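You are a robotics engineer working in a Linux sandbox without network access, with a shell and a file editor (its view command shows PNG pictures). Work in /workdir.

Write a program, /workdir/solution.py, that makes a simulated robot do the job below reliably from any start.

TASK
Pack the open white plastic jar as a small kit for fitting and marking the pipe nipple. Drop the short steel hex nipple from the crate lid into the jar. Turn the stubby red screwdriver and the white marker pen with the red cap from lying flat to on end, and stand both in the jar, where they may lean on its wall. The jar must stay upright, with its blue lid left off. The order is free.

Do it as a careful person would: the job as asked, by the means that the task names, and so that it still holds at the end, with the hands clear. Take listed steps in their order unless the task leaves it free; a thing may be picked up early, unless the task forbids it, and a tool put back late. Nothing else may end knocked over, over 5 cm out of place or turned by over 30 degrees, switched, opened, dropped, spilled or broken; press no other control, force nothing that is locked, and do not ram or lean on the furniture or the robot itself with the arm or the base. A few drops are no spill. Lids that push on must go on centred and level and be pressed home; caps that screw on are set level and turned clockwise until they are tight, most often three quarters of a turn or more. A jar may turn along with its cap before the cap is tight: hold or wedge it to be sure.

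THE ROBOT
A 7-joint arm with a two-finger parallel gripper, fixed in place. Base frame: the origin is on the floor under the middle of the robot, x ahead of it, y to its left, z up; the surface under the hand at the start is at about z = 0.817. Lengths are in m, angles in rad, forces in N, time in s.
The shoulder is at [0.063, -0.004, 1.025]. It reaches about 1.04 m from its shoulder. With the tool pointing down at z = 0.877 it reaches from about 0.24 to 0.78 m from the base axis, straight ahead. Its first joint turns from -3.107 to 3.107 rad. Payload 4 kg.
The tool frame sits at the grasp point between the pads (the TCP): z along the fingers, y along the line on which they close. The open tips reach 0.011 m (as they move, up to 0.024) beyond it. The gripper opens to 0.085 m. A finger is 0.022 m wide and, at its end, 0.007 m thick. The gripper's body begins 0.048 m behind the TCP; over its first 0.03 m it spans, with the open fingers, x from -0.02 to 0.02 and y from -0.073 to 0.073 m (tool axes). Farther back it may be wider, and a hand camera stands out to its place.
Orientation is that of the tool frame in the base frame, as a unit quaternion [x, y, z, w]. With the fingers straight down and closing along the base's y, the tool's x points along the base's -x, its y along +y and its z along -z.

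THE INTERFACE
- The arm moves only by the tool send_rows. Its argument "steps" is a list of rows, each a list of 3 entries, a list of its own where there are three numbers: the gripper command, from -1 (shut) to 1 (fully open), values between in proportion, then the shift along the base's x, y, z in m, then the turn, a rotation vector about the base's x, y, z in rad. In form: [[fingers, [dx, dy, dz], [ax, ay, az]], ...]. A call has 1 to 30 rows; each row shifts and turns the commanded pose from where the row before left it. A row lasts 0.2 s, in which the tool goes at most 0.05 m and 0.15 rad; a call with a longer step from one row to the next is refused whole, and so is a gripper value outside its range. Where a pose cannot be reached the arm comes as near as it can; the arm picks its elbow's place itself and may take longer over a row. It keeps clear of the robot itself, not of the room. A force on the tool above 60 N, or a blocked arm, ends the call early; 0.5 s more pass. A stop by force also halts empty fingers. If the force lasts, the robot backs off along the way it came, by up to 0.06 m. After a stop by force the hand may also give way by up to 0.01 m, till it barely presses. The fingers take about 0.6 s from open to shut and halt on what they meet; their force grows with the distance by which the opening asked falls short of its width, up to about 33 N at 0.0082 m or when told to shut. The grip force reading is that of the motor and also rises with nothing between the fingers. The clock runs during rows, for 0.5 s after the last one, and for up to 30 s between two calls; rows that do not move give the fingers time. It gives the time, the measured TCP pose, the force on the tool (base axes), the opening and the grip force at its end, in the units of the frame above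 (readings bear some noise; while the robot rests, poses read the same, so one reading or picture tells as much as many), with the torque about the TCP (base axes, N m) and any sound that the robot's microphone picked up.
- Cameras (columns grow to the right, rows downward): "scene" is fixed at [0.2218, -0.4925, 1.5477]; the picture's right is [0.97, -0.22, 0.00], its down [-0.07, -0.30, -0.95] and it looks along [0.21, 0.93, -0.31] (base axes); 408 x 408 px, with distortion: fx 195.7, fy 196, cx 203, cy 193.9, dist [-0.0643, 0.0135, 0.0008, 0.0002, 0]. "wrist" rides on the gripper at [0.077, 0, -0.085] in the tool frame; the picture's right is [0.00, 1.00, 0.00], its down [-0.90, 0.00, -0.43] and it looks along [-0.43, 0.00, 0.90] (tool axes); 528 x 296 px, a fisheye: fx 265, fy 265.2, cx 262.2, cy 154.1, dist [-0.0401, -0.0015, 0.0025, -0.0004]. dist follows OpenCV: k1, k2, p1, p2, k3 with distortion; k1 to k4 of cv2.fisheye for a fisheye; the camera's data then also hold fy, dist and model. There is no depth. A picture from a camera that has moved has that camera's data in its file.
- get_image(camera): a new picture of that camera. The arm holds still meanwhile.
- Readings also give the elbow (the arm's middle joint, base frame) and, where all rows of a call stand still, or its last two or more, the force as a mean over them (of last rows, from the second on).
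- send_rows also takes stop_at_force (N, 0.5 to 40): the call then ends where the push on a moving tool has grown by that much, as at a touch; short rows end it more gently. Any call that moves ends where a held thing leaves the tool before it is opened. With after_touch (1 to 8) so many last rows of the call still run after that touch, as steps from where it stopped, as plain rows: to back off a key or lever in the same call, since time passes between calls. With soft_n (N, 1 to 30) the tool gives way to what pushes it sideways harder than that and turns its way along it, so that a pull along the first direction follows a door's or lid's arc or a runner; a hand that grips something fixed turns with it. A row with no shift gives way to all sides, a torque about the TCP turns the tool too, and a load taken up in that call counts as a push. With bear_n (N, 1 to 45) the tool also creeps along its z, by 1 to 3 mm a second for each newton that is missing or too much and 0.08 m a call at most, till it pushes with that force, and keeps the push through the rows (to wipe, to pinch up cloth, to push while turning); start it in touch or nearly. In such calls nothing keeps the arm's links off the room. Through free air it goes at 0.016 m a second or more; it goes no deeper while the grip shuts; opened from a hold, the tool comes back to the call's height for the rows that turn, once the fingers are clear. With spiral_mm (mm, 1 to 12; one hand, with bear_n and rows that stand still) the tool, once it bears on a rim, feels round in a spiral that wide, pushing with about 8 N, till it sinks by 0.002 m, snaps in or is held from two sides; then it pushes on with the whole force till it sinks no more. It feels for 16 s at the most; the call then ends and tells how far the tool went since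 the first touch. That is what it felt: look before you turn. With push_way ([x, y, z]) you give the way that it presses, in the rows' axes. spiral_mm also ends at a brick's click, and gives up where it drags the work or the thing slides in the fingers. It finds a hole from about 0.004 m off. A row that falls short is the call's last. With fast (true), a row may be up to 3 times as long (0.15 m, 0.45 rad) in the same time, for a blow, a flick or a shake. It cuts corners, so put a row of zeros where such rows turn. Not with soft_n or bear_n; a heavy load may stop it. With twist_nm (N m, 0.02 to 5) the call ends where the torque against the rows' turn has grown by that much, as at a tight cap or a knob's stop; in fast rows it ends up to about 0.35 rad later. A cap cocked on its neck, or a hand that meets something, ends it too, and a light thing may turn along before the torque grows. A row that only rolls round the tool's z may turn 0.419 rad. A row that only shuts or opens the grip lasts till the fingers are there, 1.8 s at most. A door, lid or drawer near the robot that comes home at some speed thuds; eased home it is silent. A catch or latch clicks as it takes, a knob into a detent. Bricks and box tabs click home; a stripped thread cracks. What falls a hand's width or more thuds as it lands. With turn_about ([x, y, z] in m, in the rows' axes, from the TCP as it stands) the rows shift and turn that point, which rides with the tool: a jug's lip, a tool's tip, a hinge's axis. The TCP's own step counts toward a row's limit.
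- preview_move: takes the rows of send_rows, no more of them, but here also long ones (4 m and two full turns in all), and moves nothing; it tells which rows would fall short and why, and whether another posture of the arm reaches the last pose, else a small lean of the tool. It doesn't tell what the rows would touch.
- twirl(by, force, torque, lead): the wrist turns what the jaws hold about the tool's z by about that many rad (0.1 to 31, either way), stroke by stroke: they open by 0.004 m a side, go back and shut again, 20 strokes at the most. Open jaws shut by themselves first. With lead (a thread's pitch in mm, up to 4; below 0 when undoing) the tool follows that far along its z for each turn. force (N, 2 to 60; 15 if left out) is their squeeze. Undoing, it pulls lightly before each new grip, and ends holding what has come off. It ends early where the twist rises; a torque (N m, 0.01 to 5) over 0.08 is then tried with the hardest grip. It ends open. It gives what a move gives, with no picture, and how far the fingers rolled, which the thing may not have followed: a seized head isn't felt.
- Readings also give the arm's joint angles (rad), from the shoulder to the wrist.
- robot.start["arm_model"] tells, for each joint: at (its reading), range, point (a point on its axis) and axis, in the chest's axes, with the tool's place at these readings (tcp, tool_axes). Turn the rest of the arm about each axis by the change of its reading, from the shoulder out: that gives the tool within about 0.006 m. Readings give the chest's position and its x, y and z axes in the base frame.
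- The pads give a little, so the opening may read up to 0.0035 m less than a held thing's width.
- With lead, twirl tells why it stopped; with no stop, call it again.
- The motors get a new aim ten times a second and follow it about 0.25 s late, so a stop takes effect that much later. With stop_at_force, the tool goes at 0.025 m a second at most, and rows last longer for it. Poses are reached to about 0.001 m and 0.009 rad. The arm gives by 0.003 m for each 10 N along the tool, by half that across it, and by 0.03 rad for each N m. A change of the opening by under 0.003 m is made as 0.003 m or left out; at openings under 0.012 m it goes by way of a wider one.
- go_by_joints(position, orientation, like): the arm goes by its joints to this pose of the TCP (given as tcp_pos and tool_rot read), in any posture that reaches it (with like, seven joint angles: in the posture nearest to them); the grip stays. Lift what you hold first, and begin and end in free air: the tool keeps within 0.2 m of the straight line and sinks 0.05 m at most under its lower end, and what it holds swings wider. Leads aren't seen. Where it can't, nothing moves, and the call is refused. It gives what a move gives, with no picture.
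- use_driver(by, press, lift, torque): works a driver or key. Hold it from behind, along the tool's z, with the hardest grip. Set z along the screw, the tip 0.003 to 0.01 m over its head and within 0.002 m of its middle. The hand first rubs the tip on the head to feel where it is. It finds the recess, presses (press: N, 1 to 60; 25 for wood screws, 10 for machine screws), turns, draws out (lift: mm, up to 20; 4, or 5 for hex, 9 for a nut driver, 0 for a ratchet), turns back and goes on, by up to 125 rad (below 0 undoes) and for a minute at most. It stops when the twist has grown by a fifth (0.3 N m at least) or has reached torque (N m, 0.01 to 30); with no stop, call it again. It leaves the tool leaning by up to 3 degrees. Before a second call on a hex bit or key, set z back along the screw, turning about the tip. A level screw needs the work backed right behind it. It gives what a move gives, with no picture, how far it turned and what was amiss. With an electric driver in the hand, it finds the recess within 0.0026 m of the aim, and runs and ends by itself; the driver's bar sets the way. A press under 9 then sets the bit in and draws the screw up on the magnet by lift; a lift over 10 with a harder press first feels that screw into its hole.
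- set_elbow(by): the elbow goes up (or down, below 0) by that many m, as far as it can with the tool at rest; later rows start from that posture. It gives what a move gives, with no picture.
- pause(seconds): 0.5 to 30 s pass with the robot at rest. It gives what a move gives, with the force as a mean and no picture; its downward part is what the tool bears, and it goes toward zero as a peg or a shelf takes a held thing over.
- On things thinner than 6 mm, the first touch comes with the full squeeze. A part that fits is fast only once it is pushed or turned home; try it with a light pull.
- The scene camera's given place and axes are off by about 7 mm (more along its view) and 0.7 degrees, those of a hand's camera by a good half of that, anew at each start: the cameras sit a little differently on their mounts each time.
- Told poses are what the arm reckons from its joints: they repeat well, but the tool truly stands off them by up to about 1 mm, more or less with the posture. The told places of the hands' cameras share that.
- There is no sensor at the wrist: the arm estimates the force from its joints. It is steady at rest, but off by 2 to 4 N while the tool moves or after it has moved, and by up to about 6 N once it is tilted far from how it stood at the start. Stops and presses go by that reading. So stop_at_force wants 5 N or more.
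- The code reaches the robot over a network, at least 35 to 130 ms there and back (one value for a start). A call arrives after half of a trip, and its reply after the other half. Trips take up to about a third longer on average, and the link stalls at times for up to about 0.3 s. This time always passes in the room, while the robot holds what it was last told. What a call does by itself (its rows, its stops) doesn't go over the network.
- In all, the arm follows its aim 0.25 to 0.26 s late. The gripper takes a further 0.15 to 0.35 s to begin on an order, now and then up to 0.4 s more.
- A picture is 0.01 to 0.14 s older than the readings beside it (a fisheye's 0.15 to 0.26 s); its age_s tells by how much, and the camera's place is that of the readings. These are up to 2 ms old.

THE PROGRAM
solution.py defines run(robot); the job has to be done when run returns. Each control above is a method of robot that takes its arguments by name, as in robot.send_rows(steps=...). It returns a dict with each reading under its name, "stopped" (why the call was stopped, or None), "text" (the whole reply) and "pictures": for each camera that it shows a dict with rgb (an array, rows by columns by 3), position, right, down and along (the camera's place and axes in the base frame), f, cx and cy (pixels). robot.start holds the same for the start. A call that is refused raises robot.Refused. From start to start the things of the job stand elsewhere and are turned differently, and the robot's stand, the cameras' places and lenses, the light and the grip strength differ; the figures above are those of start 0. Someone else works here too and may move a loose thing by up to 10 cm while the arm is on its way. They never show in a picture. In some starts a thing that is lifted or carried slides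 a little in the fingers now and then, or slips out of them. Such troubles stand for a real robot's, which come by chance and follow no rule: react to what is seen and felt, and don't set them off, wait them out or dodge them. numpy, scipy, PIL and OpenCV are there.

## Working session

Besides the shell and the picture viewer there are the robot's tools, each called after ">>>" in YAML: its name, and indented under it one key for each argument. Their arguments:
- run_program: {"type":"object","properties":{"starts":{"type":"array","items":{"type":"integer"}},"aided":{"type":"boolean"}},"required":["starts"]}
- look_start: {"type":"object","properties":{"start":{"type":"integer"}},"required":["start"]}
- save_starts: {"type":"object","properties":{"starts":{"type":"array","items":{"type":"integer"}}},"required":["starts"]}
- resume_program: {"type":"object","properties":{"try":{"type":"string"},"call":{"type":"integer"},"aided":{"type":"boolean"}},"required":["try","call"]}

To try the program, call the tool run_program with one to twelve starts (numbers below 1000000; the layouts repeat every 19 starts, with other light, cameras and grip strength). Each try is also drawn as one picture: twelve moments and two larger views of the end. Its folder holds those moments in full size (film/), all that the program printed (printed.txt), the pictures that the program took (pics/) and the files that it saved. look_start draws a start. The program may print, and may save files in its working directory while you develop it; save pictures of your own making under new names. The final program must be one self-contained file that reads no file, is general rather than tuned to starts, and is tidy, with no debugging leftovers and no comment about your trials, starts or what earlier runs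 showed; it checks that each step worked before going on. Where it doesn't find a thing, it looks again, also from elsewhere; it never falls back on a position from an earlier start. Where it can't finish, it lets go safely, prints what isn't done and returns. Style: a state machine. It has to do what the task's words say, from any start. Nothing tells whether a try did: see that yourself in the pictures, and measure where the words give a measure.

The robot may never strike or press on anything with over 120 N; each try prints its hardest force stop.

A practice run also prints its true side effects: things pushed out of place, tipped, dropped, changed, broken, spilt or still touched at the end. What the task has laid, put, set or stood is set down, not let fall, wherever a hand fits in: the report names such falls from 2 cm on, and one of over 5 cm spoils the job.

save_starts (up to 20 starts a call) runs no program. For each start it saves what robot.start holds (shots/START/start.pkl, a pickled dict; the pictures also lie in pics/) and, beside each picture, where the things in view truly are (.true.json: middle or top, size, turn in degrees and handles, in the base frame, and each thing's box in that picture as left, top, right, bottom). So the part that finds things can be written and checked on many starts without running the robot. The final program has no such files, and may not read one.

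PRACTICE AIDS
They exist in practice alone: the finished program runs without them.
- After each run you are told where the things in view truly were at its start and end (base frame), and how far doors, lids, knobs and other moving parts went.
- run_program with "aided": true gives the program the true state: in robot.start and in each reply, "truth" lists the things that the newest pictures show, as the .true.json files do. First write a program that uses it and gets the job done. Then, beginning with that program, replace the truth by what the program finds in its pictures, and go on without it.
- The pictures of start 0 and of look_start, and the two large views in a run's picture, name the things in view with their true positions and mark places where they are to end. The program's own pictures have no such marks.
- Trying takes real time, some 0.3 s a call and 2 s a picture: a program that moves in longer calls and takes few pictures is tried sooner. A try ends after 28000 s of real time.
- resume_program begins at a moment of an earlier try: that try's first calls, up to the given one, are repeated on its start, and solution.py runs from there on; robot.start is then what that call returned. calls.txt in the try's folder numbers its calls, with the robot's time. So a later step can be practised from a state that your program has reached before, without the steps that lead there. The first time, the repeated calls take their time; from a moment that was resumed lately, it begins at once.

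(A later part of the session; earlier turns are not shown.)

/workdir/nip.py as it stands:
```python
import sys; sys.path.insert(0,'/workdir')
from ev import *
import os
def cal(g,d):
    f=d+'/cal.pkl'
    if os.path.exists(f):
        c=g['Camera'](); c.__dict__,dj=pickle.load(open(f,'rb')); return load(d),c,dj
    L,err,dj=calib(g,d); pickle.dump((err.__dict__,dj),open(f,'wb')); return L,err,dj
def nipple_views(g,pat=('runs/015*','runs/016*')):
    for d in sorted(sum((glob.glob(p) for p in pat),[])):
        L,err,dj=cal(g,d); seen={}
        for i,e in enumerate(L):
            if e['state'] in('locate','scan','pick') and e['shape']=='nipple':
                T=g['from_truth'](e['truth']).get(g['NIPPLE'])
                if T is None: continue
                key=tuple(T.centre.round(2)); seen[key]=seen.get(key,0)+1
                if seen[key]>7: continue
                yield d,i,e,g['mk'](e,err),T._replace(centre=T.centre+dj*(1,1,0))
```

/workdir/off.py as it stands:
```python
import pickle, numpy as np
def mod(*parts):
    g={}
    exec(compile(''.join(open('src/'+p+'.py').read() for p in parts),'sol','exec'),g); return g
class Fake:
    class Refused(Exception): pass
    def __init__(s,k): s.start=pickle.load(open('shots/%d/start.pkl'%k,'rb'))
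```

```bash
cd /workdir && cat src/c1_view.py src/c2_rod.py src/c3_nipple.py; cat src/x_inject.py src/z_debug.py
```

```text
# ------------------------------------------------------------------ pictures

CAMERA_MOUNT = np.array([0.077, 0.0, -0.085])
CAMERA_AXES = np.array([[0, 1, 0], [-0.902, 0, -0.432], [-0.432, 0, 0.902]]).T      # right, down, along


class Camera:
    """What is learnt about the wrist camera by looking at the jar."""

    def __init__(self):
        self.error = np.zeros(6)    # how it sits off its told place: shift and turn
        self.white = np.ones(3)     # its colour cast
        self.plank = None           # how cool in colour the bench's plank looks


class View:
    """A picture of the wrist camera."""

    def __init__(self, picture, pose, opening, camera):
        self.picture, self.pose, self.opening, self.camera = picture, pose, opening, camera
        self.rgb = picture["rgb"].astype(np.float32)
        self.smooth = cv2.GaussianBlur(self.rgb, (0, 0), 0.8)
        self.told_axes = np.column_stack([picture[key] for key in ("right", "down", "along")])
        self.free = self.find_free()
        red, green, blue = self.rgb.transpose(2, 0, 1)
        excess = red - green - 0.6 * np.maximum(green - blue, 0)
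        self.red = np.clip(np.minimum((excess / (red + green + 20) - 0.1) / 0.15,
                                      excess / (0.8 * np.maximum(cv2.dilate(excess, np.ones((5, 5))), 1))), 0, 1)

    @property
    def origin(self):
        return self.picture["position"] + self.told_axes @ self.camera.error[:3]

    @property
    def axes(self):
        return self.told_axes @ cv2.Rodrigues(self.camera.error[3:])[0]

    def spread(self, angle):
        """The fisheye's distance from the picture's middle, in focal lengths, at an angle off its axis."""
        return angle * (1 + angle ** 2 * np.polyval(self.picture["dist"][::-1], angle ** 2))

    def project(self, points):
        picture, local = self.picture, (points - self.origin) @ self.axes
        off = np.hypot(local[..., 0], local[..., 1]) + 1e-12
        scale = self.spread(np.minimum(np.arctan2(off, local[..., 2]), 1.5)) / off
        return local[..., :2] * scale[..., None] * (picture["f"], picture["fy"]) + (picture["cx"], picture["cy"])

    def on_plane(self, pixels, height):
        """Where the rays through these pixels meet a level plane."""
        picture, angles = self.picture, np.linspace(0, 1.5, 300)
        flat = (np.asarray(pixels) - (picture["cx"], picture["cy"])) / (picture["f"], picture["fy"])
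        angle = np.interp(np.linalg.norm(flat, axis=-1, keepdims=True), self.spread(angles), angles)
        rays = np.concatenate([np.sin(angle) * unit(flat), np.cos(angle)], axis=-1) @ self.axes.T
        return self.origin + rays * (height - self.origin[2]) / np.minimum(rays[..., 2:], -0.05)

    def find_free(self):
        """1 for the pixels that show the room, 0 for the hand and the lens's dark corners."""
        free = np.zeros(self.rgb.shape[:2], np.float32)
        cv2.circle(free, (int(self.picture["cx"]), int(self.picture["cy"])), int(1.01 * self.picture["f"]), 1, -1)
        hand = hand_points(self.opening)
        depth = finger_reach(self.opening) - hand[:, 2]
        pixels = self.project(self.pose.p + hand @ self.pose.R.T).astype(np.int32)
        for near, far in ((0, 0.013), (0.01, 0.04), (0.038, 0.09)):
            for side in (1, -1):
                part = (depth > near - 1e-6) & (depth < far) & (side * hand[:, 1] >= 0) & (hand[:, 0] < 0.04)
                cv2.fillConvexPoly(free, cv2.convexHull(pixels[part]), 0)
        return free

    def behind(self, things):
        """The same view, with the pixels on or next to these things counted as hidden."""
        view, covered = copy.copy(self), np.zeros_like(self.free)
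        for thing in things:
            pixels = self.project(thing.hoops()).astype(np.int32)
            for piece in zip(pixels, pixels[1:]):
                cv2.fillConvexPoly(covered, cv2.convexHull(np.vstack(piece)), 1)
        view.free = self.free * (1 - cv2.dilate(covered, np.ones((7, 7))))
        return view

    def sample(self, image, points):
        """The image's values where these points (a 2-d array of them) show."""
        pixels = self.project(points).astype(np.float32)
        return cv2.remap(image, pixels[..., 0], pixels[..., 1], cv2.INTER_LINEAR)

    def tones(self, points):
        """How light, how cool (blue against yellow) and how pink the picture is at these points, as logarithms."""
        red, green, blue = ((self.sample(self.smooth, points) + 8) / self.camera.white).transpose(2, 0, 1)
        return np.log([(red + green + blue) / 3, 2 * blue / (red + green), red / green]).astype(np.float32)

    def shows(self, points):
        return self.sample(self.free, np.reshape(points, (1, -1, 3)))[0] > 0.99


def level_grid(centre, half, step):
    """A square of points round the centre; rows run along y and columns along x."""
    ticks = np.arange(-int(half / step), int(half / step) + 1) * step
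    return centre + np.stack([*np.meshgrid(ticks, ticks), np.zeros((len(ticks),) * 2)], axis=-1)


def shifted(image, by):
    """The image as seen `by` (columns, rows) further on."""
    move = np.array([[1, 0, -by[0]], [0, 1, -by[1]]], float)
    return cv2.warpAffine(image, move, image.shape[1::-1], flags=cv2.INTER_NEAREST, borderMode=cv2.BORDER_REPLICATE)


def peaks(image, count, apart, least):
    """Rows and columns of the highest local peaks."""
    tops = np.argwhere((image >= cv2.dilate(image, np.ones((2 * apart + 1,) * 2))) & (image > least))
    return sorted(map(tuple, tops), key=lambda spot: -image[spot])[:count]


# ------------------------------------------------------------------ finding the jar

RIM = 0.0402                    # radius of the bright line on top of the wall
Rim = namedtuple("Rim", "centre pixels share")      # share: how much of the ring was seen


def ridge(inner, middle, outer):
    return middle - np.maximum(inner, outer) / 2 - (inner + outer) / 4


def trace_rim(view, centre, radius, free_size):
    """Follow the rim's bright line near a guess."""
    ways, light, circle = ring(72), view.rgb[..., 1:].mean(axis=2), np.array([*centre[:2], radius])
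    for reach in (0.003, 0.0015):
        offsets = np.arange(-reach - 0.002, reach + 0.0021, 0.0002)
        points = (*circle[:2], JAR_RIM) + ways[:, None] * (circle[2] + offsets[:, None])
        profile = view.sample(light, points)
        strength = ridge(profile[:, :-20], profile[:, 10:-10], profile[:, 20:])
        found = points[np.arange(len(ways)), strength.argmax(axis=1) + 10]
        found = found[(strength.max(axis=1) > 2) & view.shows(found)]
        if len(found) < 12:
            return None
        fit = least_squares(lambda c: np.append(np.linalg.norm(found[:, :2] - c[:2], axis=1) - c[2],
                                                (c[2] - RIM) * (0.01 if free_size else 10)),
                            circle, loss="cauchy", f_scale=0.0005, x_scale=0.001)
        circle, on_line = fit.x, np.abs(fit.fun[:-1]) < 0.0007
    return Rim(np.append(circle[:2], JAR_RIM), view.project(found[on_line]), on_line.sum() / len(ways))


def find_rim(view, near, reach, free_size=False):
    """The best thin bright ring of the jar's size, with a pale and plain inside, within reach of a point."""
    step = 0.00125
    grid = level_grid(np.append(near[:2], JAR_RIM), reach + 0.045, step)
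    rgb, free = view.sample(view.rgb, grid), view.sample(view.free, grid) > 0.99
    light = cv2.GaussianBlur(rgb[..., 1:].mean(axis=2), (0, 0), 0.5)
    radii = [0.033] + (list(np.arange(0.0365, 0.0446, 0.002)) if free_size else [RIM])
    votes = np.zeros((len(radii), *light.shape), np.float32)
    for way in ring(24)[:12, :2]:
        line = np.clip(ridge(shifted(light, -2 * way), light, shifted(light, 2 * way)) - 2, 0, 6) * free
        line = cv2.dilate(line, cv2.getStructuringElement(cv2.MORPH_CROSS, (3, 3))) / (24 * 6)
        for vote, radius in zip(votes, radii):
            vote += shifted(line, radius / step * way) + shifted(line, -radius / step * way)
    pale = (np.ptp(rgb, axis=2) < 0.22 * rgb.max(axis=2)) * (light > 45).astype(np.float32)
    collar = np.abs(np.linalg.norm(level_grid(np.zeros(3), 0.036, step), axis=2) - 0.033) < 0.003
    score = (votes[1:] - 0.7 * votes[0]) * np.minimum(cv2.filter2D(pale, -1, collar / collar.sum()) / 0.5, 1)
    rims = [trace_rim(view, grid[spot], radius, free_size)
            for radius, layer in zip(radii[1:], score) for spot in peaks(layer, 3, 3, 0.7 * score.max())]
    return max(filter(None, rims), key=lambda rim: rim.share, default=None)


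def fit_camera(views, rims, jar):
    """Set the views' shared camera error so that all of them show one rim; gives its middle and the misfit."""
    error = views[0].camera.error

    def misses(x):
        error[:] = x[:6]
        rings = [np.linalg.norm(view.on_plane(rim.pixels, JAR_RIM)[:, :2] - x[6:], axis=1) - RIM
                 for view, rim in zip(views, rims)]
        return np.concatenate([*rings, 0.002 * x[:6] / (0.004, 0.004, 0.008, 0.008, 0.008, 0.008)])

    x = least_squares(misses, np.append(np.zeros(6), jar[:2]), x_scale=0.001).x
    return np.append(x[6:], JAR_RIM), np.sqrt(np.mean(misses(x) ** 2))


def learn_colours(views, jar):
    """Take the camera's white from the jar's wall, and the plank's colour from round the jar's foot."""
    camera = views[0].camera
    wall = np.vstack([view.sample(view.smooth, jar + 0.036 * ring(40)[None])[0] for view in views]) + 8
    camera.white = np.median(wall / wall.mean(axis=1, keepdims=True), axis=0)
    around = np.append(jar[:2], BENCH) + 0.09 * ring(60)
    camera.plank = np.percentile(np.concatenate([view.tones(around[None])[1, 0, view.shows(around)] for view in views]), 25)


# ------------------------------------------------------------------ finding the rods

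class Patch:
    """The part of a view round a point, at about a millimetre a pixel, to compare models with."""

    FINE = 4                    # models are drawn this many times finer

    def __init__(self, view, points, margin):
        self.view = view
        per_metre = view.picture["f"] / np.linalg.norm(points.mean(axis=0) - view.origin)
        self.scale = min(1.0, 1000 / per_metre)
        pixels, limit = view.project(points), view.red.shape[::-1]
        self.corner = np.clip(pixels.min(axis=0) - margin * per_metre, 0, np.subtract(limit, 8)).astype(int)
        far = np.clip(pixels.max(axis=0) + margin * per_metre, self.corner + 8, limit).astype(int)
        window = np.s_[self.corner[1]:far[1], self.corner[0]:far[0]]
        self.red, self.free = (cv2.resize(image[window], None, fx=self.scale, fy=self.scale, interpolation=cv2.INTER_AREA)
                               for image in (view.red, view.free))

    def draw(self, things):
        """How red each pixel would be with these things in view."""
        canvas, pieces = np.zeros(np.multiply(self.red.shape, self.FINE), np.uint8), []
        for thing in things:
            pixels = (self.view.project(thing.hoops()) - self.corner + 0.5) * self.scale * self.FINE - 0.5
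            pixels = (8 * pixels).astype(np.int32)
            middles = thing.at((thing.shape.stations[1:] + thing.shape.stations[:-1]) / 2)
            distances = np.linalg.norm(middles - self.view.origin, axis=1)
            pieces += [(distances[k], pixels[k:k + 2].reshape(-1, 2), red)
                       for k, red in enumerate(thing.shape.colours == RED)]
        for _, pixels, red in sorted(pieces, key=lambda piece: -piece[0]):
            cv2.fillConvexPoly(canvas, cv2.convexHull(pixels), 255 * int(red), shift=3)
        return cv2.resize(canvas, self.red.shape[::-1], interpolation=cv2.INTER_AREA).astype(np.float32) / 255

    def misfit(self, things, blur):
        return cv2.GaussianBlur((self.draw(things) - self.red) * self.free, (0, 0), blur).ravel()


def fit_rod(patches, rod, spreads, others=(), blurs=(3, 1.2)):
    """Move the rod till its red parts match.  Each spread is a likely move: (shift of middle, change of axis)."""
    spreads = np.reshape(spreads, (-1, 6))
    steps = 0.0005 / np.linalg.norm(spreads * (1, 1, 1, 0.04, 0.04, 0.04), axis=1)

    def moved(x):
        move = x @ spreads
        return Thing(rod.shape, rod.centre + move[:3], unit(rod.axis + move[3:]))

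    def misfit(x, blur):
        return np.concatenate([0.5 * patch.misfit([moved(x), *others], blur) for patch in patches] + [x])

    x = np.zeros(len(spreads))
    for blur in blurs:
        now = misfit(x, blur)
        for _ in range(6):
            slopes = np.array([(misfit(x + step, blur) - now) / step.sum() for step in np.diag(steps)])
            change = np.linalg.solve(slopes @ slopes.T, -slopes @ now)
            trials = [(x + share * change, misfit(x + share * change, blur)) for share in (0.4, 1, 2)]
            best = min(trials, key=lambda trial: trial[1] @ trial[1])
            if best[1] @ best[1] > 0.998 * now @ now:
                break
            x, now = best
    return moved(x), now @ now


def red_match(patches, rod, others=()):
    """The overlap (0 to 1) of the red that is seen at the rod with the red that it should show."""
    both = either = 0.0
    for patch in patches:
        rest = patch.draw(others)
        own = np.maximum(patch.draw([rod, *others]) - rest, 0) * patch.free
        seen = np.maximum(patch.red - rest, 0) * patch.free * cv2.dilate(own, np.ones((7, 7)))
        both, either = both + np.minimum(own, seen).sum(), either + np.maximum(own, seen).sum()
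    return both / max(either, 40.0 * len(patches))


def level_moves(rod, shift, turn):
    """The spreads of a thing that may slide and swivel on the ground."""
    return [(shift, 0, 0, 0, 0, 0), (0, shift, 0, 0, 0, 0), (0, 0, 0, *(turn * np.cross(UP, rod.axis)))]


def free_moves(rod, shift, turn):
    side = unit(np.cross(UP + 1e-6, rod.axis))
    return [(*way, 0, 0, 0) for way in shift * np.eye(3)] + [(0, 0, 0, *(turn * way))
                                                            for way in (side, np.cross(rod.axis, side))]


def patches_of(views, thing, margin=0.015):
    return [Patch(view, thing.hoops().reshape(-1, 3), margin) for view in views]


def likeness(view, rods):
    """For rods of one shape lying flat: how well (0 to 1) the picture shows the colour of each stretch."""
    shape = rods[0].shape
    stations = np.arange(0.003 - shape.half, shape.half - 0.004, 0.002)
    colours, radii = shape.colours[np.searchsorted(shape.stations, stations) - 1], shape.radius(stations)[:, None]
    points, axes = np.array([rod.at(stations) for rod in rods]), np.array([rod.axis for rod in rods])[:, None]
    aside = unit(np.cross(view.origin - points, axes))
    facing = points + radii * np.cross(axes, aside)
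    body, left, right = (view.tones(at) for at in (facing, *(points + side * (radii + 0.008) * aside for side in (1, -1))))
    grey = (body[1] - np.minimum(left[1], right[1]) - 0.02) / 0.04
    signs = {RED: view.sample(view.red, facing),
             BLACK: (np.maximum(left[0], right[0]) - body[0] - 0.2) / 0.2,
             WHITE: np.minimum(grey, (body[0] - np.minimum(left[0], right[0]) + 0.4) / 0.2),
             STEEL: (body[1] - np.maximum(left[1], right[1])) / 0.04}
    free = view.sample(view.free, facing)
    stretches = np.split(np.arange(len(stations)), np.flatnonzero(np.diff(colours)) + 1)
    return np.mean([np.mean((free * np.clip(signs[colours[part[0]]], 0, 1) + 0.3 * (1 - free))[:, part], axis=1)
                    for part in stretches], axis=0)


def find_rods(view, shape):
    """Matches (0 to 1) and poses of the lying rods of this shape that the picture's red spots suggest, the best first."""
    _, _, stats, middles = cv2.connectedComponentsWithStats((view.red * view.free > 0.5).astype(np.uint8))
    anchor = 0.002 if shape is SCREWDRIVER else 0.046       # station of its largest red part
    height, found = BENCH + shape.rest + 0.7 * shape.radius(anchor), []
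    for area, spot in zip(stats[1:, cv2.CC_STAT_AREA], view.on_plane(middles[1:], height)):
        distance = np.linalg.norm(spot - view.origin)
        if distance > 0.55 or not 1e-4 < area * (distance / view.picture["f"]) ** 2 < 2e-3:
            continue
        rods = [shape.lying(spot - anchor * level(angle), angle) for angle in rad(np.arange(0, 360, 3))]
        likes = likeness(view, rods)
        if likes.max() > 0.5:
            rod = rods[np.argmax(likes + np.roll(likes, 1) + np.roll(likes, -1))]
            patches = patches_of([view], rod, 0.025)
            rod = fit_rod(patches, rod, level_moves(rod, 0.01, 0.3))[0]
            found.append((red_match(patches, rod) * likeness(view, [rod])[0], rod))
    return sorted(found, key=lambda find: -find[0])


def find_rod_in_jar(patches, shape, jar, others, expected):
    """The pose, standing or leaning on the jar's floor, in which the rod best explains the red that is seen.

    Where the pictures leave it open, the rod's foot is taken to be where it is expected.
    """
    def on_floor(foot, top, end):
        reach = min(np.linalg.norm(top - foot), 1.75 * shape.half)
        way = unit(reach * unit(top - foot) + np.sqrt(4 * shape.half ** 2 - reach ** 2) * UP)
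        return Thing(shape, np.append(jar[:2], JAR_FLOOR) + foot + shape.half * way, end * way)

    def cost(choice):
        return np.sum(patches[len(patches) // 2].misfit([on_floor(*choice), *others], 2) ** 2)

    feet = np.vstack([np.zeros(3), 0.017 * ring(6), 0.033 * ring(12)])
    tops = np.vstack([np.zeros(3), 0.012 * ring(8), 0.024 * ring(16)])
    if shape is MARKER:
        tops = np.vstack([tops, 0.036 * ring(20), 0.05 * ring(24), 0.064 * ring(28)])
    choices = sorted(((share * 0.03 * unit(top), top, end) for top in tops for share in (-1, 0, 0.7)
                      for end in ((1, -1) if shape is MARKER else (1,))), key=cost)[:5]
    starts = [(on_floor(*min(((foot, top, end) for foot in feet), key=cost)), 0.015, 1.0) for _, top, end in choices]
    if expected and expected.lean() < rad(45):
        foot = (expected.foot() - jar) * (1, 1, 0)
        starts.append((on_floor(*min(((foot, top, np.sign(expected.axis[2])) for top in tops), key=cost)), 0.0007, 0.75))
    fits = []
    for rod, skid, weight in starts:
        end = np.sign(rod.axis[2])
        moves = [(*(0.002 * UP), 0, 0, 0)] + [(*move, 0, 0, 0) for move in skid * ring(4)[:2]]
        moves += [(*(shape.half * move), *(end * move)) for move in 0.3 * np.cross(end * rod.axis, ring(4)[:2])]
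        rod, misfit = fit_rod(patches, rod, moves, others)
        fits.append((weight * misfit, rod))
    return min(fits, key=lambda fit: fit[0])[1]


# ------------------------------------------------------------------ finding the nipple

STRIPE = 0.0165                 # height above the ground at which the nipple's top is seen


def soft(margin):
    return np.clip(margin / 0.003 + 0.5, 0, 1)


def stripe_match(view, grid, angles):
    """For each heading and point of the grid, how well the colours correlate with a nipple's.

    The steel mirrors the grey ceiling along its top and the warm wood down its flanks.
    """
    cool, free = view.tones(grid)[1], view.sample(view.free, grid)
    offsets, matches = level_grid(np.zeros(3), 0.026, grid[0, 1, 0] - grid[0, 0, 0]), []
    for angle in angles:
        along, across = np.abs(offsets @ level(angle)), np.abs(offsets @ level(angle + np.pi / 2))
        window = soft(0.022 - along) * soft(0.013 - across)
        stripe = soft(0.0172 - along) * (soft(0.0055 - across) - 0.25 * soft(0.002 - np.abs(across - 0.0085)))
        seen, c, cc, s, ss, cs = (cv2.filter2D(free * cool ** a, -1, window * stripe ** b / window.sum())
                                  for a, b in ((0, 0), (1, 0), (2, 0), (0, 1), (0, 2), (1, 1)))
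        spreads = (np.abs(seen * cc - c * c) + 0.012 ** 2) * (np.abs(seen * ss - s * s) + 1e-4)
        matches.append((seen * cs - c * s) / np.sqrt(spreads) * (seen > 0.85))
    return np.array(matches)


def steel_doubt(view, nipple):
    """0 where the stripe looks like the nipple in all that is checked; more for each way in which it does not."""
    along, across = np.meshgrid(np.arange(-36, 37), np.arange(-20, 21))
    points = nipple.at(along / 1000) + across[..., None] / 1000 * np.cross(UP, nipple.axis)
    tones = view.tones(points + (STRIPE - NIPPLE.rest) * UP)
    light, cool = tones[:2]

    def typical(part):
        return np.median(tones[:, part], axis=1)

    middle, sides, body = np.abs(across) < 4, np.abs(across) > 13, (np.abs(along) < 19) & (np.abs(across) < 11)
    top, wood = typical(middle & body), typical(sides & (np.abs(along) < 16))
    flanks = [cool[body & (a * along > 3) & (b * across > 7)].mean() for a in (1, -1) for b in (1, -1)]
    ends = [(typical(middle & end), typical(sides & end)) for end in (along > 25, along < -25)]
    goes_on = max(min((end[1] - beside[1]) / max(top[1] - wood[1], 0.06),
                      1.5 - np.linalg.norm((end - top) / (0.4, 0.08, 0.04))) for end, beside in ends)
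    checks = [(top[1], -0.06, 0.01, 0.04), (top[2], 0, 0.026, 0.025),                       # grey on top
              (wood[1], -0.25, -0.065, 0.03), (top[1] - max(flanks), 0.04, 1, 0.05),        # wood all round
              (np.percentile(light[body], 10) - wood[0], -0.65, -0.15, 0.25),               # shaded, but not black
              ((light - cv2.blur(light, (9, 1)))[body].std(), 0.04, 0.2, 0.03),             # threaded
              (typical(middle & (np.abs(along) < 3))[0] - typical(body)[0], 0, 9, 0.3),     # a bright hexagon
              (goes_on, -9, 0.3, 0.6), (max(end[2] for end, _ in ends), -9, 0.12, 0.3)]     # no part of a tool
    return sum(max(low - value, value - high, 0) / scale for value, low, high, scale in checks)


def find_nipples(views, near, reach, grounds, angles=rad(np.arange(0, 180, 15))):
    """Scores (1 at best) and poses of what looks like a lying nipple within reach of a point, the best first."""
    found = []
    for ground in grounds:
        grid = level_grid(np.append(near[:2], ground + STRIPE), reach + 0.026, 0.0015 if reach > 0.05 else 0.001)
        matches = np.mean([stripe_match(view, grid, angles) for view in views], axis=0)
        for spot in peaks(matches.max(axis=0) * (np.linalg.norm((grid - near)[..., :2], axis=2) < reach), 25, 6, 0.35):
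            profile = matches[:, spot[0], spot[1]]
            weights = np.maximum(profile - 0.85 * profile.max(), 0)
            nipple = NIPPLE.lying(grid[spot], np.angle(weights @ np.exp(2j * angles)) / 2, ground)
            found.append((profile.max() - 0.3 * np.mean([steel_doubt(view, nipple) for view in views]), nipple))
    return sorted(found, key=lambda find: -find[0])


def find_nipple_in_jar(views, jar):
    """How clearly a nipple's outline fits the edges on the jar's plain floor, and its pose: lying or on end."""
    grid = level_grid(np.append(jar[:2], JAR_FLOOR + NIPPLE.rest), 0.055, 0.001)
    slopes, seen = [], []
    for view in views:
        pixels = view.project(grid)
        inside = [np.linalg.norm(view.on_plane(pixels, height)[..., :2] - jar[:2], axis=2) < JAR_BORE - 0.003
                  for height in (JAR_RIM, JAR_FLOOR)]
        seen.append((view.sample(view.free, grid) > 0.99) & inside[0] & inside[1])
        slopes.append(np.stack(np.gradient(view.tones(grid)[0])[::-1], axis=2))
    slopes, shares = np.array(slopes), seen / np.maximum(np.sum(seen, axis=0), 1)
    flat = np.array([(u, side * (11.5 if u == 0 else 9.2), 0, side) for u in range(-16, 17, 4) for side in (1, -1)]
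                    + [(side * 18.5, v, side, 0) for v in (-6, -2, 2, 6) for side in (1, -1)])
    outlines = [(flat, level(angle), 1.0) for angle in rad(np.arange(0, 180, 7.5))]     # points (mm) with their normals
    outlines.append((np.hstack([11.3 * HOOP[:, :2], HOOP[:, :2]]), UP, 0.6))
    middles = np.argwhere(np.linalg.norm((grid - jar)[..., :2], axis=2) < 0.029)
    finds = []
    for outline, axis, weight in outlines:
        axes = np.array([level(heading(axis))[:2], level(heading(axis) + np.pi / 2)[:2]])
        rows, columns = np.rint(middles[:, None] + (outline[:, :2] @ axes)[:, ::-1]).astype(int).transpose(2, 0, 1)
        slope = slopes[:, rows, columns]
        edges = np.tanh((2 * np.abs(np.sum(slope * (outline[:, 2:] @ axes), axis=3)) - np.linalg.norm(slope, axis=3)) / 0.08)
        scores = weight * np.sum((edges - 0.25) * shares[:, rows, columns], axis=0).mean(axis=1)
        scores[np.linalg.norm((grid[rows, columns] - jar)[..., :2], axis=2).max(axis=1) > JAR_BORE + 0.001] = -1
        centre = grid[tuple(middles[scores.argmax()])] + axis[2] * (NIPPLE.half - NIPPLE.rest) * UP
        finds.append((scores.max(), Thing(NIPPLE, centre, axis)))
    return max(finds, key=lambda find: find[0])

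def _resume(job):
    rng=np.random.default_rng(int(abs(job.arm.p[0])*1e6+job.arm.robot.start['pictures']['wrist']['f']*1000))
    done=set(); carry0=job.carry
    def carry():
        if job.shape in done or not job.holding(): return carry0()
        done.add(job.shape); a=job.arm.pose; t=job.world.things[job.shape]
        for _ in range(50):
            p=t.centre+rng.uniform(0,.75 if job.shape is NIPPLE else .5)*(job.world.jar-t.centre)*(1,1,0)+(*rng.uniform(-.04,.04,2),0)
            if np.linalg.norm((p-job.world.jar)[:2])>.11: break
        pose=Pose(p,a.yaw+rng.uniform(-.6,.6),a.tilt*rng.uniform(0.3,1))
        job.travel(job.planner.raised(pose,job.world.ceiling(job.shape),job.load))
        print('INJECT drop',job.shape.name,job.arm.p); job.arm.grip(.06); job.arm.grip(0)
        return job.lost
    job.carry=carry
    return job.begin

import pickle, sys, traceback, time as _time
class _Spy:
    def __init__(s,robot): s.r=robot; s.start=robot.start; s.Refused=robot.Refused; s.log=[]; s.last=robot.start; s.state=''; s.n=0; s.verbose=[]
    def __getattr__(s,name):
        f=getattr(s.r,name)
        def g(**k):
            r=f(**k); s.n+=1
            if name=='get_image':
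                import cv2
                p=dict(r['pictures'][k['camera']]); p['png']=cv2.imencode('.png',p.pop('rgb'))[1].tobytes()
                s.log.append(dict(state=s.state,call=s.n,pic=p,truth=r.get('truth'),reading={a:b for a,b in s.last.items() if a not in('pictures','truth')},shape=s.job.shape and s.job.shape.name,held=s.job.load is not None))
            elif 'tcp_pos' in r:
                s.last=r
                bad='out of reach' in r['text']
                if r['stopped'] or bad: print('    call',s.n,name,'|',(r['stopped'] or '')[:70],'|','SHORT' if bad else '',r['tcp_pos'],r['grip_width'],r['contact_force'],r['joint angles'] if bad else '')
                elif name=='go_by_joints': print('    call',s.n,'by joints')
            return r
        return g
def _d(t): return '%s c=%s hd=%.0f pitch=%.0f'%(t.shape.name[:3],np.round(t.centre,4).tolist(),np.degrees(heading(t.axis)),np.degrees(np.arcsin(np.clip(t.axis[2],-1,1))))
def run(robot):
    spy=_Spy(robot); job=Job(spy); spy.job=job; state=job.begin
    if '_resume' in globals(): state=_resume(job)
    try:
        while state:
            spy.state=n=state.__name__; t0=_time.process_time()
            state=state()
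            extra=''
            if n=='locate' and job.shape in job.world.things: extra=_d(job.world.things[job.shape])+' jar %s'%np.round(job.world.jar[:2],4)
            if n=='plan': extra='%s lay %s'%(job.grip and np.round([job.grip.station,np.degrees(job.grip.turn),np.degrees(job.grip.tilt),job.grip.opening],3).tolist(),job.lay and _d(job.lay))
            if n in('pick','carry') and job.load: extra='w %.4f load %s'%(job.arm.opening,_d(job.load))
            if n=='pick' and job.shape in job.world.things: extra+=' at '+_d(job.world.things[job.shape])
            if n in('stand','drop') and job.shape in job.world.things: extra=_d(job.world.things[job.shape])+' off %s tilt %.0f'%(np.round(job.world.things[job.shape].centre[:2]-job.world.jar[:2],4),np.degrees(job.release.tilt))+' yaw %.0f entry %.0f %.0f'%(np.degrees(job.release.yaw),np.degrees(job.entry.tilt),np.degrees(job.entry.bank))
            if n=='inspect': extra='jar %s '%np.round(job.world.jar[:2],4)+' | '.join(_d(t) for t in job.world.things.values() if job.world.in_jar(t))
            T=spy.log and spy.log[-1]['truth'] and from_truth(spy.log[-1]['truth'])
            if T and n in('locate','pick','inspect'):
                for t in job.world.things.values():
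                    if t.shape in T and (t.shape is job.shape and (n!='pick' or job.load) or n=='inspect' and job.world.in_jar(t)):
                        extra+=' {%s err %s %.0f}'%(t.shape.name[:3],np.round(1e3*(t.centre-T[t.shape].centre),1).tolist(),np.degrees(np.arccos(min(1,abs(t.axis@T[t.shape].axis)))))
            if n!='choose': print('[%d %.0fs cpu%.1f] %s %s'%(spy.n,spy.last['time'],_time.process_time()-t0,n,extra))
    finally:
        job.report()
        pickle.dump(spy.log,open('log.pkl','wb'))
        print('\n'*3+' '*2400+'.')
```

```bash
cd /workdir && cat lg.py ev.py tools.py; ls runs/019_start26 | head -20; ls tmp | head -50; cat tmp/u2.py
```

```text
import pickle, numpy as np, cv2
def load(d):
    L=pickle.load(open(d+'/log.pkl','rb'))
    for e in L:
        if 'png' in e['pic']: e['pic']['rgb']=cv2.imdecode(np.frombuffer(e['pic'].pop('png'),np.uint8),1)
    return L
import sys; sys.path.insert(0,'/workdir')
from off import *; from lg import *; from tools import sheet
import glob, time
def env(*extra):
    g=mod('a_head','b_arm','c_truth',*extra)
    def mk(e,err):
        a=g['Arm'].__new__(g['Arm']); a.reading=e['reading']
        return g['View'](e['pic'],a.pose,a.opening,err)
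    g['mk']=mk; return g
def calib(g,d):
    L=load(d); err=g['Camera'](); tj=g['from_truth'](L[1]['truth']).get('jar')
    C=[e for e in L if e['state']=='calibrate']; tj=g['from_truth'](C[0]['truth'])['jar']
    vs=[g['mk'](e,err) for e in C]; rs=[g['find_rim'](v,tj,.02,True) for v in vs]
    j,m=g['fit_camera'](vs,rs,tj)
    g['learn_colours'](vs,j)
    return L,err,j-tj
def overlay(g,v,things,k=4,margin=.015,gamma=1):
    P=np.vstack([t.hoops().reshape(-1,3) for t in things]); px=v.project(P); m=margin*265/np.linalg.norm(P.mean(0)-v.origin)
    a=np.clip(px.min(0)-m,0,(520,288)).astype(int); b=np.clip(px.max(0)+m,a+4,(528,296)).astype(int)
    if k>20: k=k/max(b-a)
    im=cv2.resize((255*(v.rgb[a[1]:b[1],a[0]:b[0]]/255)**gamma).astype(np.uint8),None,fx=k,fy=k,interpolation=cv2.INTER_CUBIC)
    lab=np.zeros(im.shape[:2],np.uint8); pieces=[]
    for t in things:
        q=((v.project(t.hoops())-a+.5)*k-.5).round().astype(np.int32); mid=t.at((t.shape.stations[1:]+t.shape.stations[:-1])/2)
        pieces+=[(np.linalg.norm(mid[i]-v.origin),q[i:i+2].reshape(-1,2),1+r) for i,r in enumerate(t.shape.colours)]
    for _,q,c in sorted(pieces,key=lambda p:-p[0]): cv2.fillConvexPoly(lab,cv2.convexHull(q),int(c))
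    e=(lab!=np.roll(lab,1,0))|(lab!=np.roll(lab,1,1)); im[e]=(0,255,0)
    return im
import numpy as np, cv2, pickle, json, glob
def sheet(ims,name,cols=3,scale=1,labels=None):
    ims=[cv2.resize(np.ascontiguousarray(i),None,fx=scale,fy=scale,interpolation=cv2.INTER_CUBIC) if scale!=1 else np.ascontiguousarray(i).copy() for i in ims]
    ims=[np.dstack([i]*3) if i.ndim==2 else i for i in ims]
    h=max(i.shape[0] for i in ims); w=max(i.shape[1] for i in ims)
    out=np.zeros((h*((len(ims)+cols-1)//cols),w*cols,3),np.uint8)
    for k,i in enumerate(ims):
        cv2.putText(i,str(k if labels is None else labels[k]),(3,14),0,0.5,(255,255,0),1)
        out[k//cols*h:k//cols*h+i.shape[0],k%cols*w:k%cols*w+i.shape[1]]=i
    cv2.imwrite(name,out[:,:,::-1])
def project(pic,P):
    d=np.asarray(P,float)-pic['position']
    x,y,z=d@pic['right'],d@pic['down'],d@pic['along']
    k=pic['dist']
    if pic['model']=='fisheye':
        r=np.hypot(x,y)+1e-12; t=np.arctan2(r,z); t2=t*t
        s=t*(1+t2*(k[0]+t2*(k[1]+t2*(k[2]+t2*k[3]))))/r
        a,b=x*s,y*s
    else:
        a,b=x/z,y/z; r2=a*a+b*b; s=1+r2*(k[0]+r2*(k[1]+r2*k[4]))
        a,b=a*s+2*k[2]*a*b+k[3]*(r2+2*a*a),b*s+k[2]*(r2+2*b*b)+2*k[3]*a*b
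    return np.stack([pic['cx']+pic['f']*a,pic['cy']+pic['fy']*b],-1)
def ortho(pic,c,half,res,z):
    n=int(round(2*half/res)); g=(np.arange(n)-(n-1)/2)*res
    X,Y=np.meshgrid(c[0]+g,c[1]+g,indexing='ij')
    uv=project(pic,np.stack([X,Y,np.full_like(X,z)],-1)).astype(np.float32)
    return cv2.remap(pic['rgb'],uv[...,0],uv[...,1],cv2.INTER_CUBIC)
def grid(im,res,step=0.01):
    im=im.copy(); n=im.shape[0]; c=(n-1)/2
    for k in range(-30,31):
        for l in range(-30,31):
            cv2.circle(im,(int(round(c+k*step/res)),int(round(c+l*step/res))),2 if (k or l) else 4,(0,255,0),-1)
    return im
calls.txt
film
film.png
log.pkl
pics
printed.txt
solution.py
F.pkl
R.pkl
a.png
b.png
feas.py
fing.py
o1
o2
queue.json
s.png
s0.png
t.py
t1.py
t10.py
t11.py
t12.py
t13.py
t14.py
t15.py
t16.py
t17.py
t18.py
t19.py
t2.py
t20.py
t21.py
t22.py
t23.py
t24.py
t25.py
t26.py
t3.py
t4.py
t5.py
t6.py
t7.py
t8.py
t9.py
u1.py
u2.py
u3.py
u4.py
u5.py
u6.py
u7.py
w0.png
w1.png
x1.py
from nip import *
import sys
g=env('c1_view','c2_rod','c3_nipple','c_eyes','d_plan'); globals().update({k:v for k,v in g.items() if k[0]!='_'})
def dif(t,T):
    if t is None: return 'NONE'
    if T is None: return 'no truth'
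    d=t.centre-T.centre; s=unit(np.cross(UP,T.axis)) if abs(T.axis[2])<.9 else np.array([1.,0,0])
    c=t.axis@T.axis
    return 'al %5.1f side %5.1f up %5.1f  ang %4.1f'%(1e3*d@T.axis,1e3*d@s,1e3*d@np.cross(T.axis,s),np.degrees(np.arccos(min(1,abs(c) if t.shape is NIPPLE else c))))
for d in sys.argv[1:]:
    print('=====',d)
    L=load(d); w=World(); ey=Eyes(None,None,w); V=[mk(e,ey.camera) for e in L]; TT=[from_truth(e['truth']) for e in L]
    C=[v for v,e in zip(V,L) if e['state']=='calibrate']
    for v,e,T in zip(V,L,TT):
        if e['state']=='survey':
            t0=time.time(); r=find_rim(v,v.origin,.25,True); print('survey',r and (r.share.round(2),((r.centre-TT[2]['jar'])*1e3).round(1)),time.time()-t0)
    w.jar=TT[2]['jar']+(.005,-.004,0); ok=ey.calibrate(C); dj=w.jar-TT[2]['jar']; print('cal',ok,dj.round(4))
    def tr(T,sh): return T[sh]._replace(centre=T[sh].centre+dj) if sh in T else None
    for v in V[:2]: ey.note_rods(v)
    for sh in RODS: print(' noted',sh.name,dif(w.things.get(sh),tr(TT[1],sh) or tr(TT[0],sh)))
    i=0; SH={s.name:s for s in (NIPPLE,*RODS)}; ld=None
    while i<len(L):
        e=L[i]; st=e['state']; sh=SH.get(e['shape']); t0=time.time()
        if st=='locate' and L[i+2]['state']=='locate':
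            gs=ey.guesses(V[i],sh); t=gs and ey.measure(V[i:i+3],gs[0]) or None
            print(i,'locate',sh.name,len(gs),dif(t,tr(TT[i+2],sh)),'%.1fs'%(time.time()-t0)); w.things[sh]=t or tr(TT[i+2],sh); i+=3; continue
        if st=='pick':
            t=ey.confirm(V[i],w.things[sh]); print(i,'  confirm',dif(t,tr(TT[i],sh)))
            if t: w.things[sh]=t
            ld=None
        if st=='carry':
            T=tr(TT[i],sh)
            if sh is NIPPLE: ld=T.in_tool(V[i].pose)
            else:
                tl=T.in_tool(V[i].pose)
                if ld is None: ld=tl._replace(centre=tl.centre*(1,0,1)+.003*tl.axis,axis=unit(tl.axis*(1,0,1)+(0.05,0,0)))
                ld=ey.in_hand(V[i],ld); print(i,'  in hand',(1e3*(ld.centre-tl.centre)).round(1),'tip',(1e3*(ld.at(-upper_end(ld)*sh.half)-tl.at(-upper_end(ld)*sh.half))).round(1),ld.centre.round(4),ld.axis.round(3),'%.2f'%red_match(patches_of([V[i]],ld.in_base(V[i].pose)),ld.in_base(V[i].pose)),'%.1fs'%(time.time()-t0))
            j=w.jar; ok=ey.follow_jar([V[i]],ld); print(i,'  jar',ok,'jar' in TT[i] and (1e3*(w.jar-dj-TT[i]['jar'])).round(1))
        if st=='inspect':
            ok=ey.follow_jar(V[i:i+3]); print(i,'inspect jar',ok,(1e3*(w.jar-dj-TT[i]['jar'])).round(1))
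            T=tr(TT[i],sh)
            if sh is not NIPPLE: w.things[sh]=Thing(sh,T.foot()+(.002,-.002,sh.half),np.sign(T.axis[2])*UP)
            ey.look_inside(V[i:i+3],{sh}|{t.shape for t in w.contents()})
            for t in w.contents(): print('      ',t.shape.name,dif(t,tr(TT[i],t.shape)),'lean %.0f'%np.degrees(t.lean()))
            print('     %.1fs'%(time.time()-t0))
            i+=3; continue
        i+=1
```

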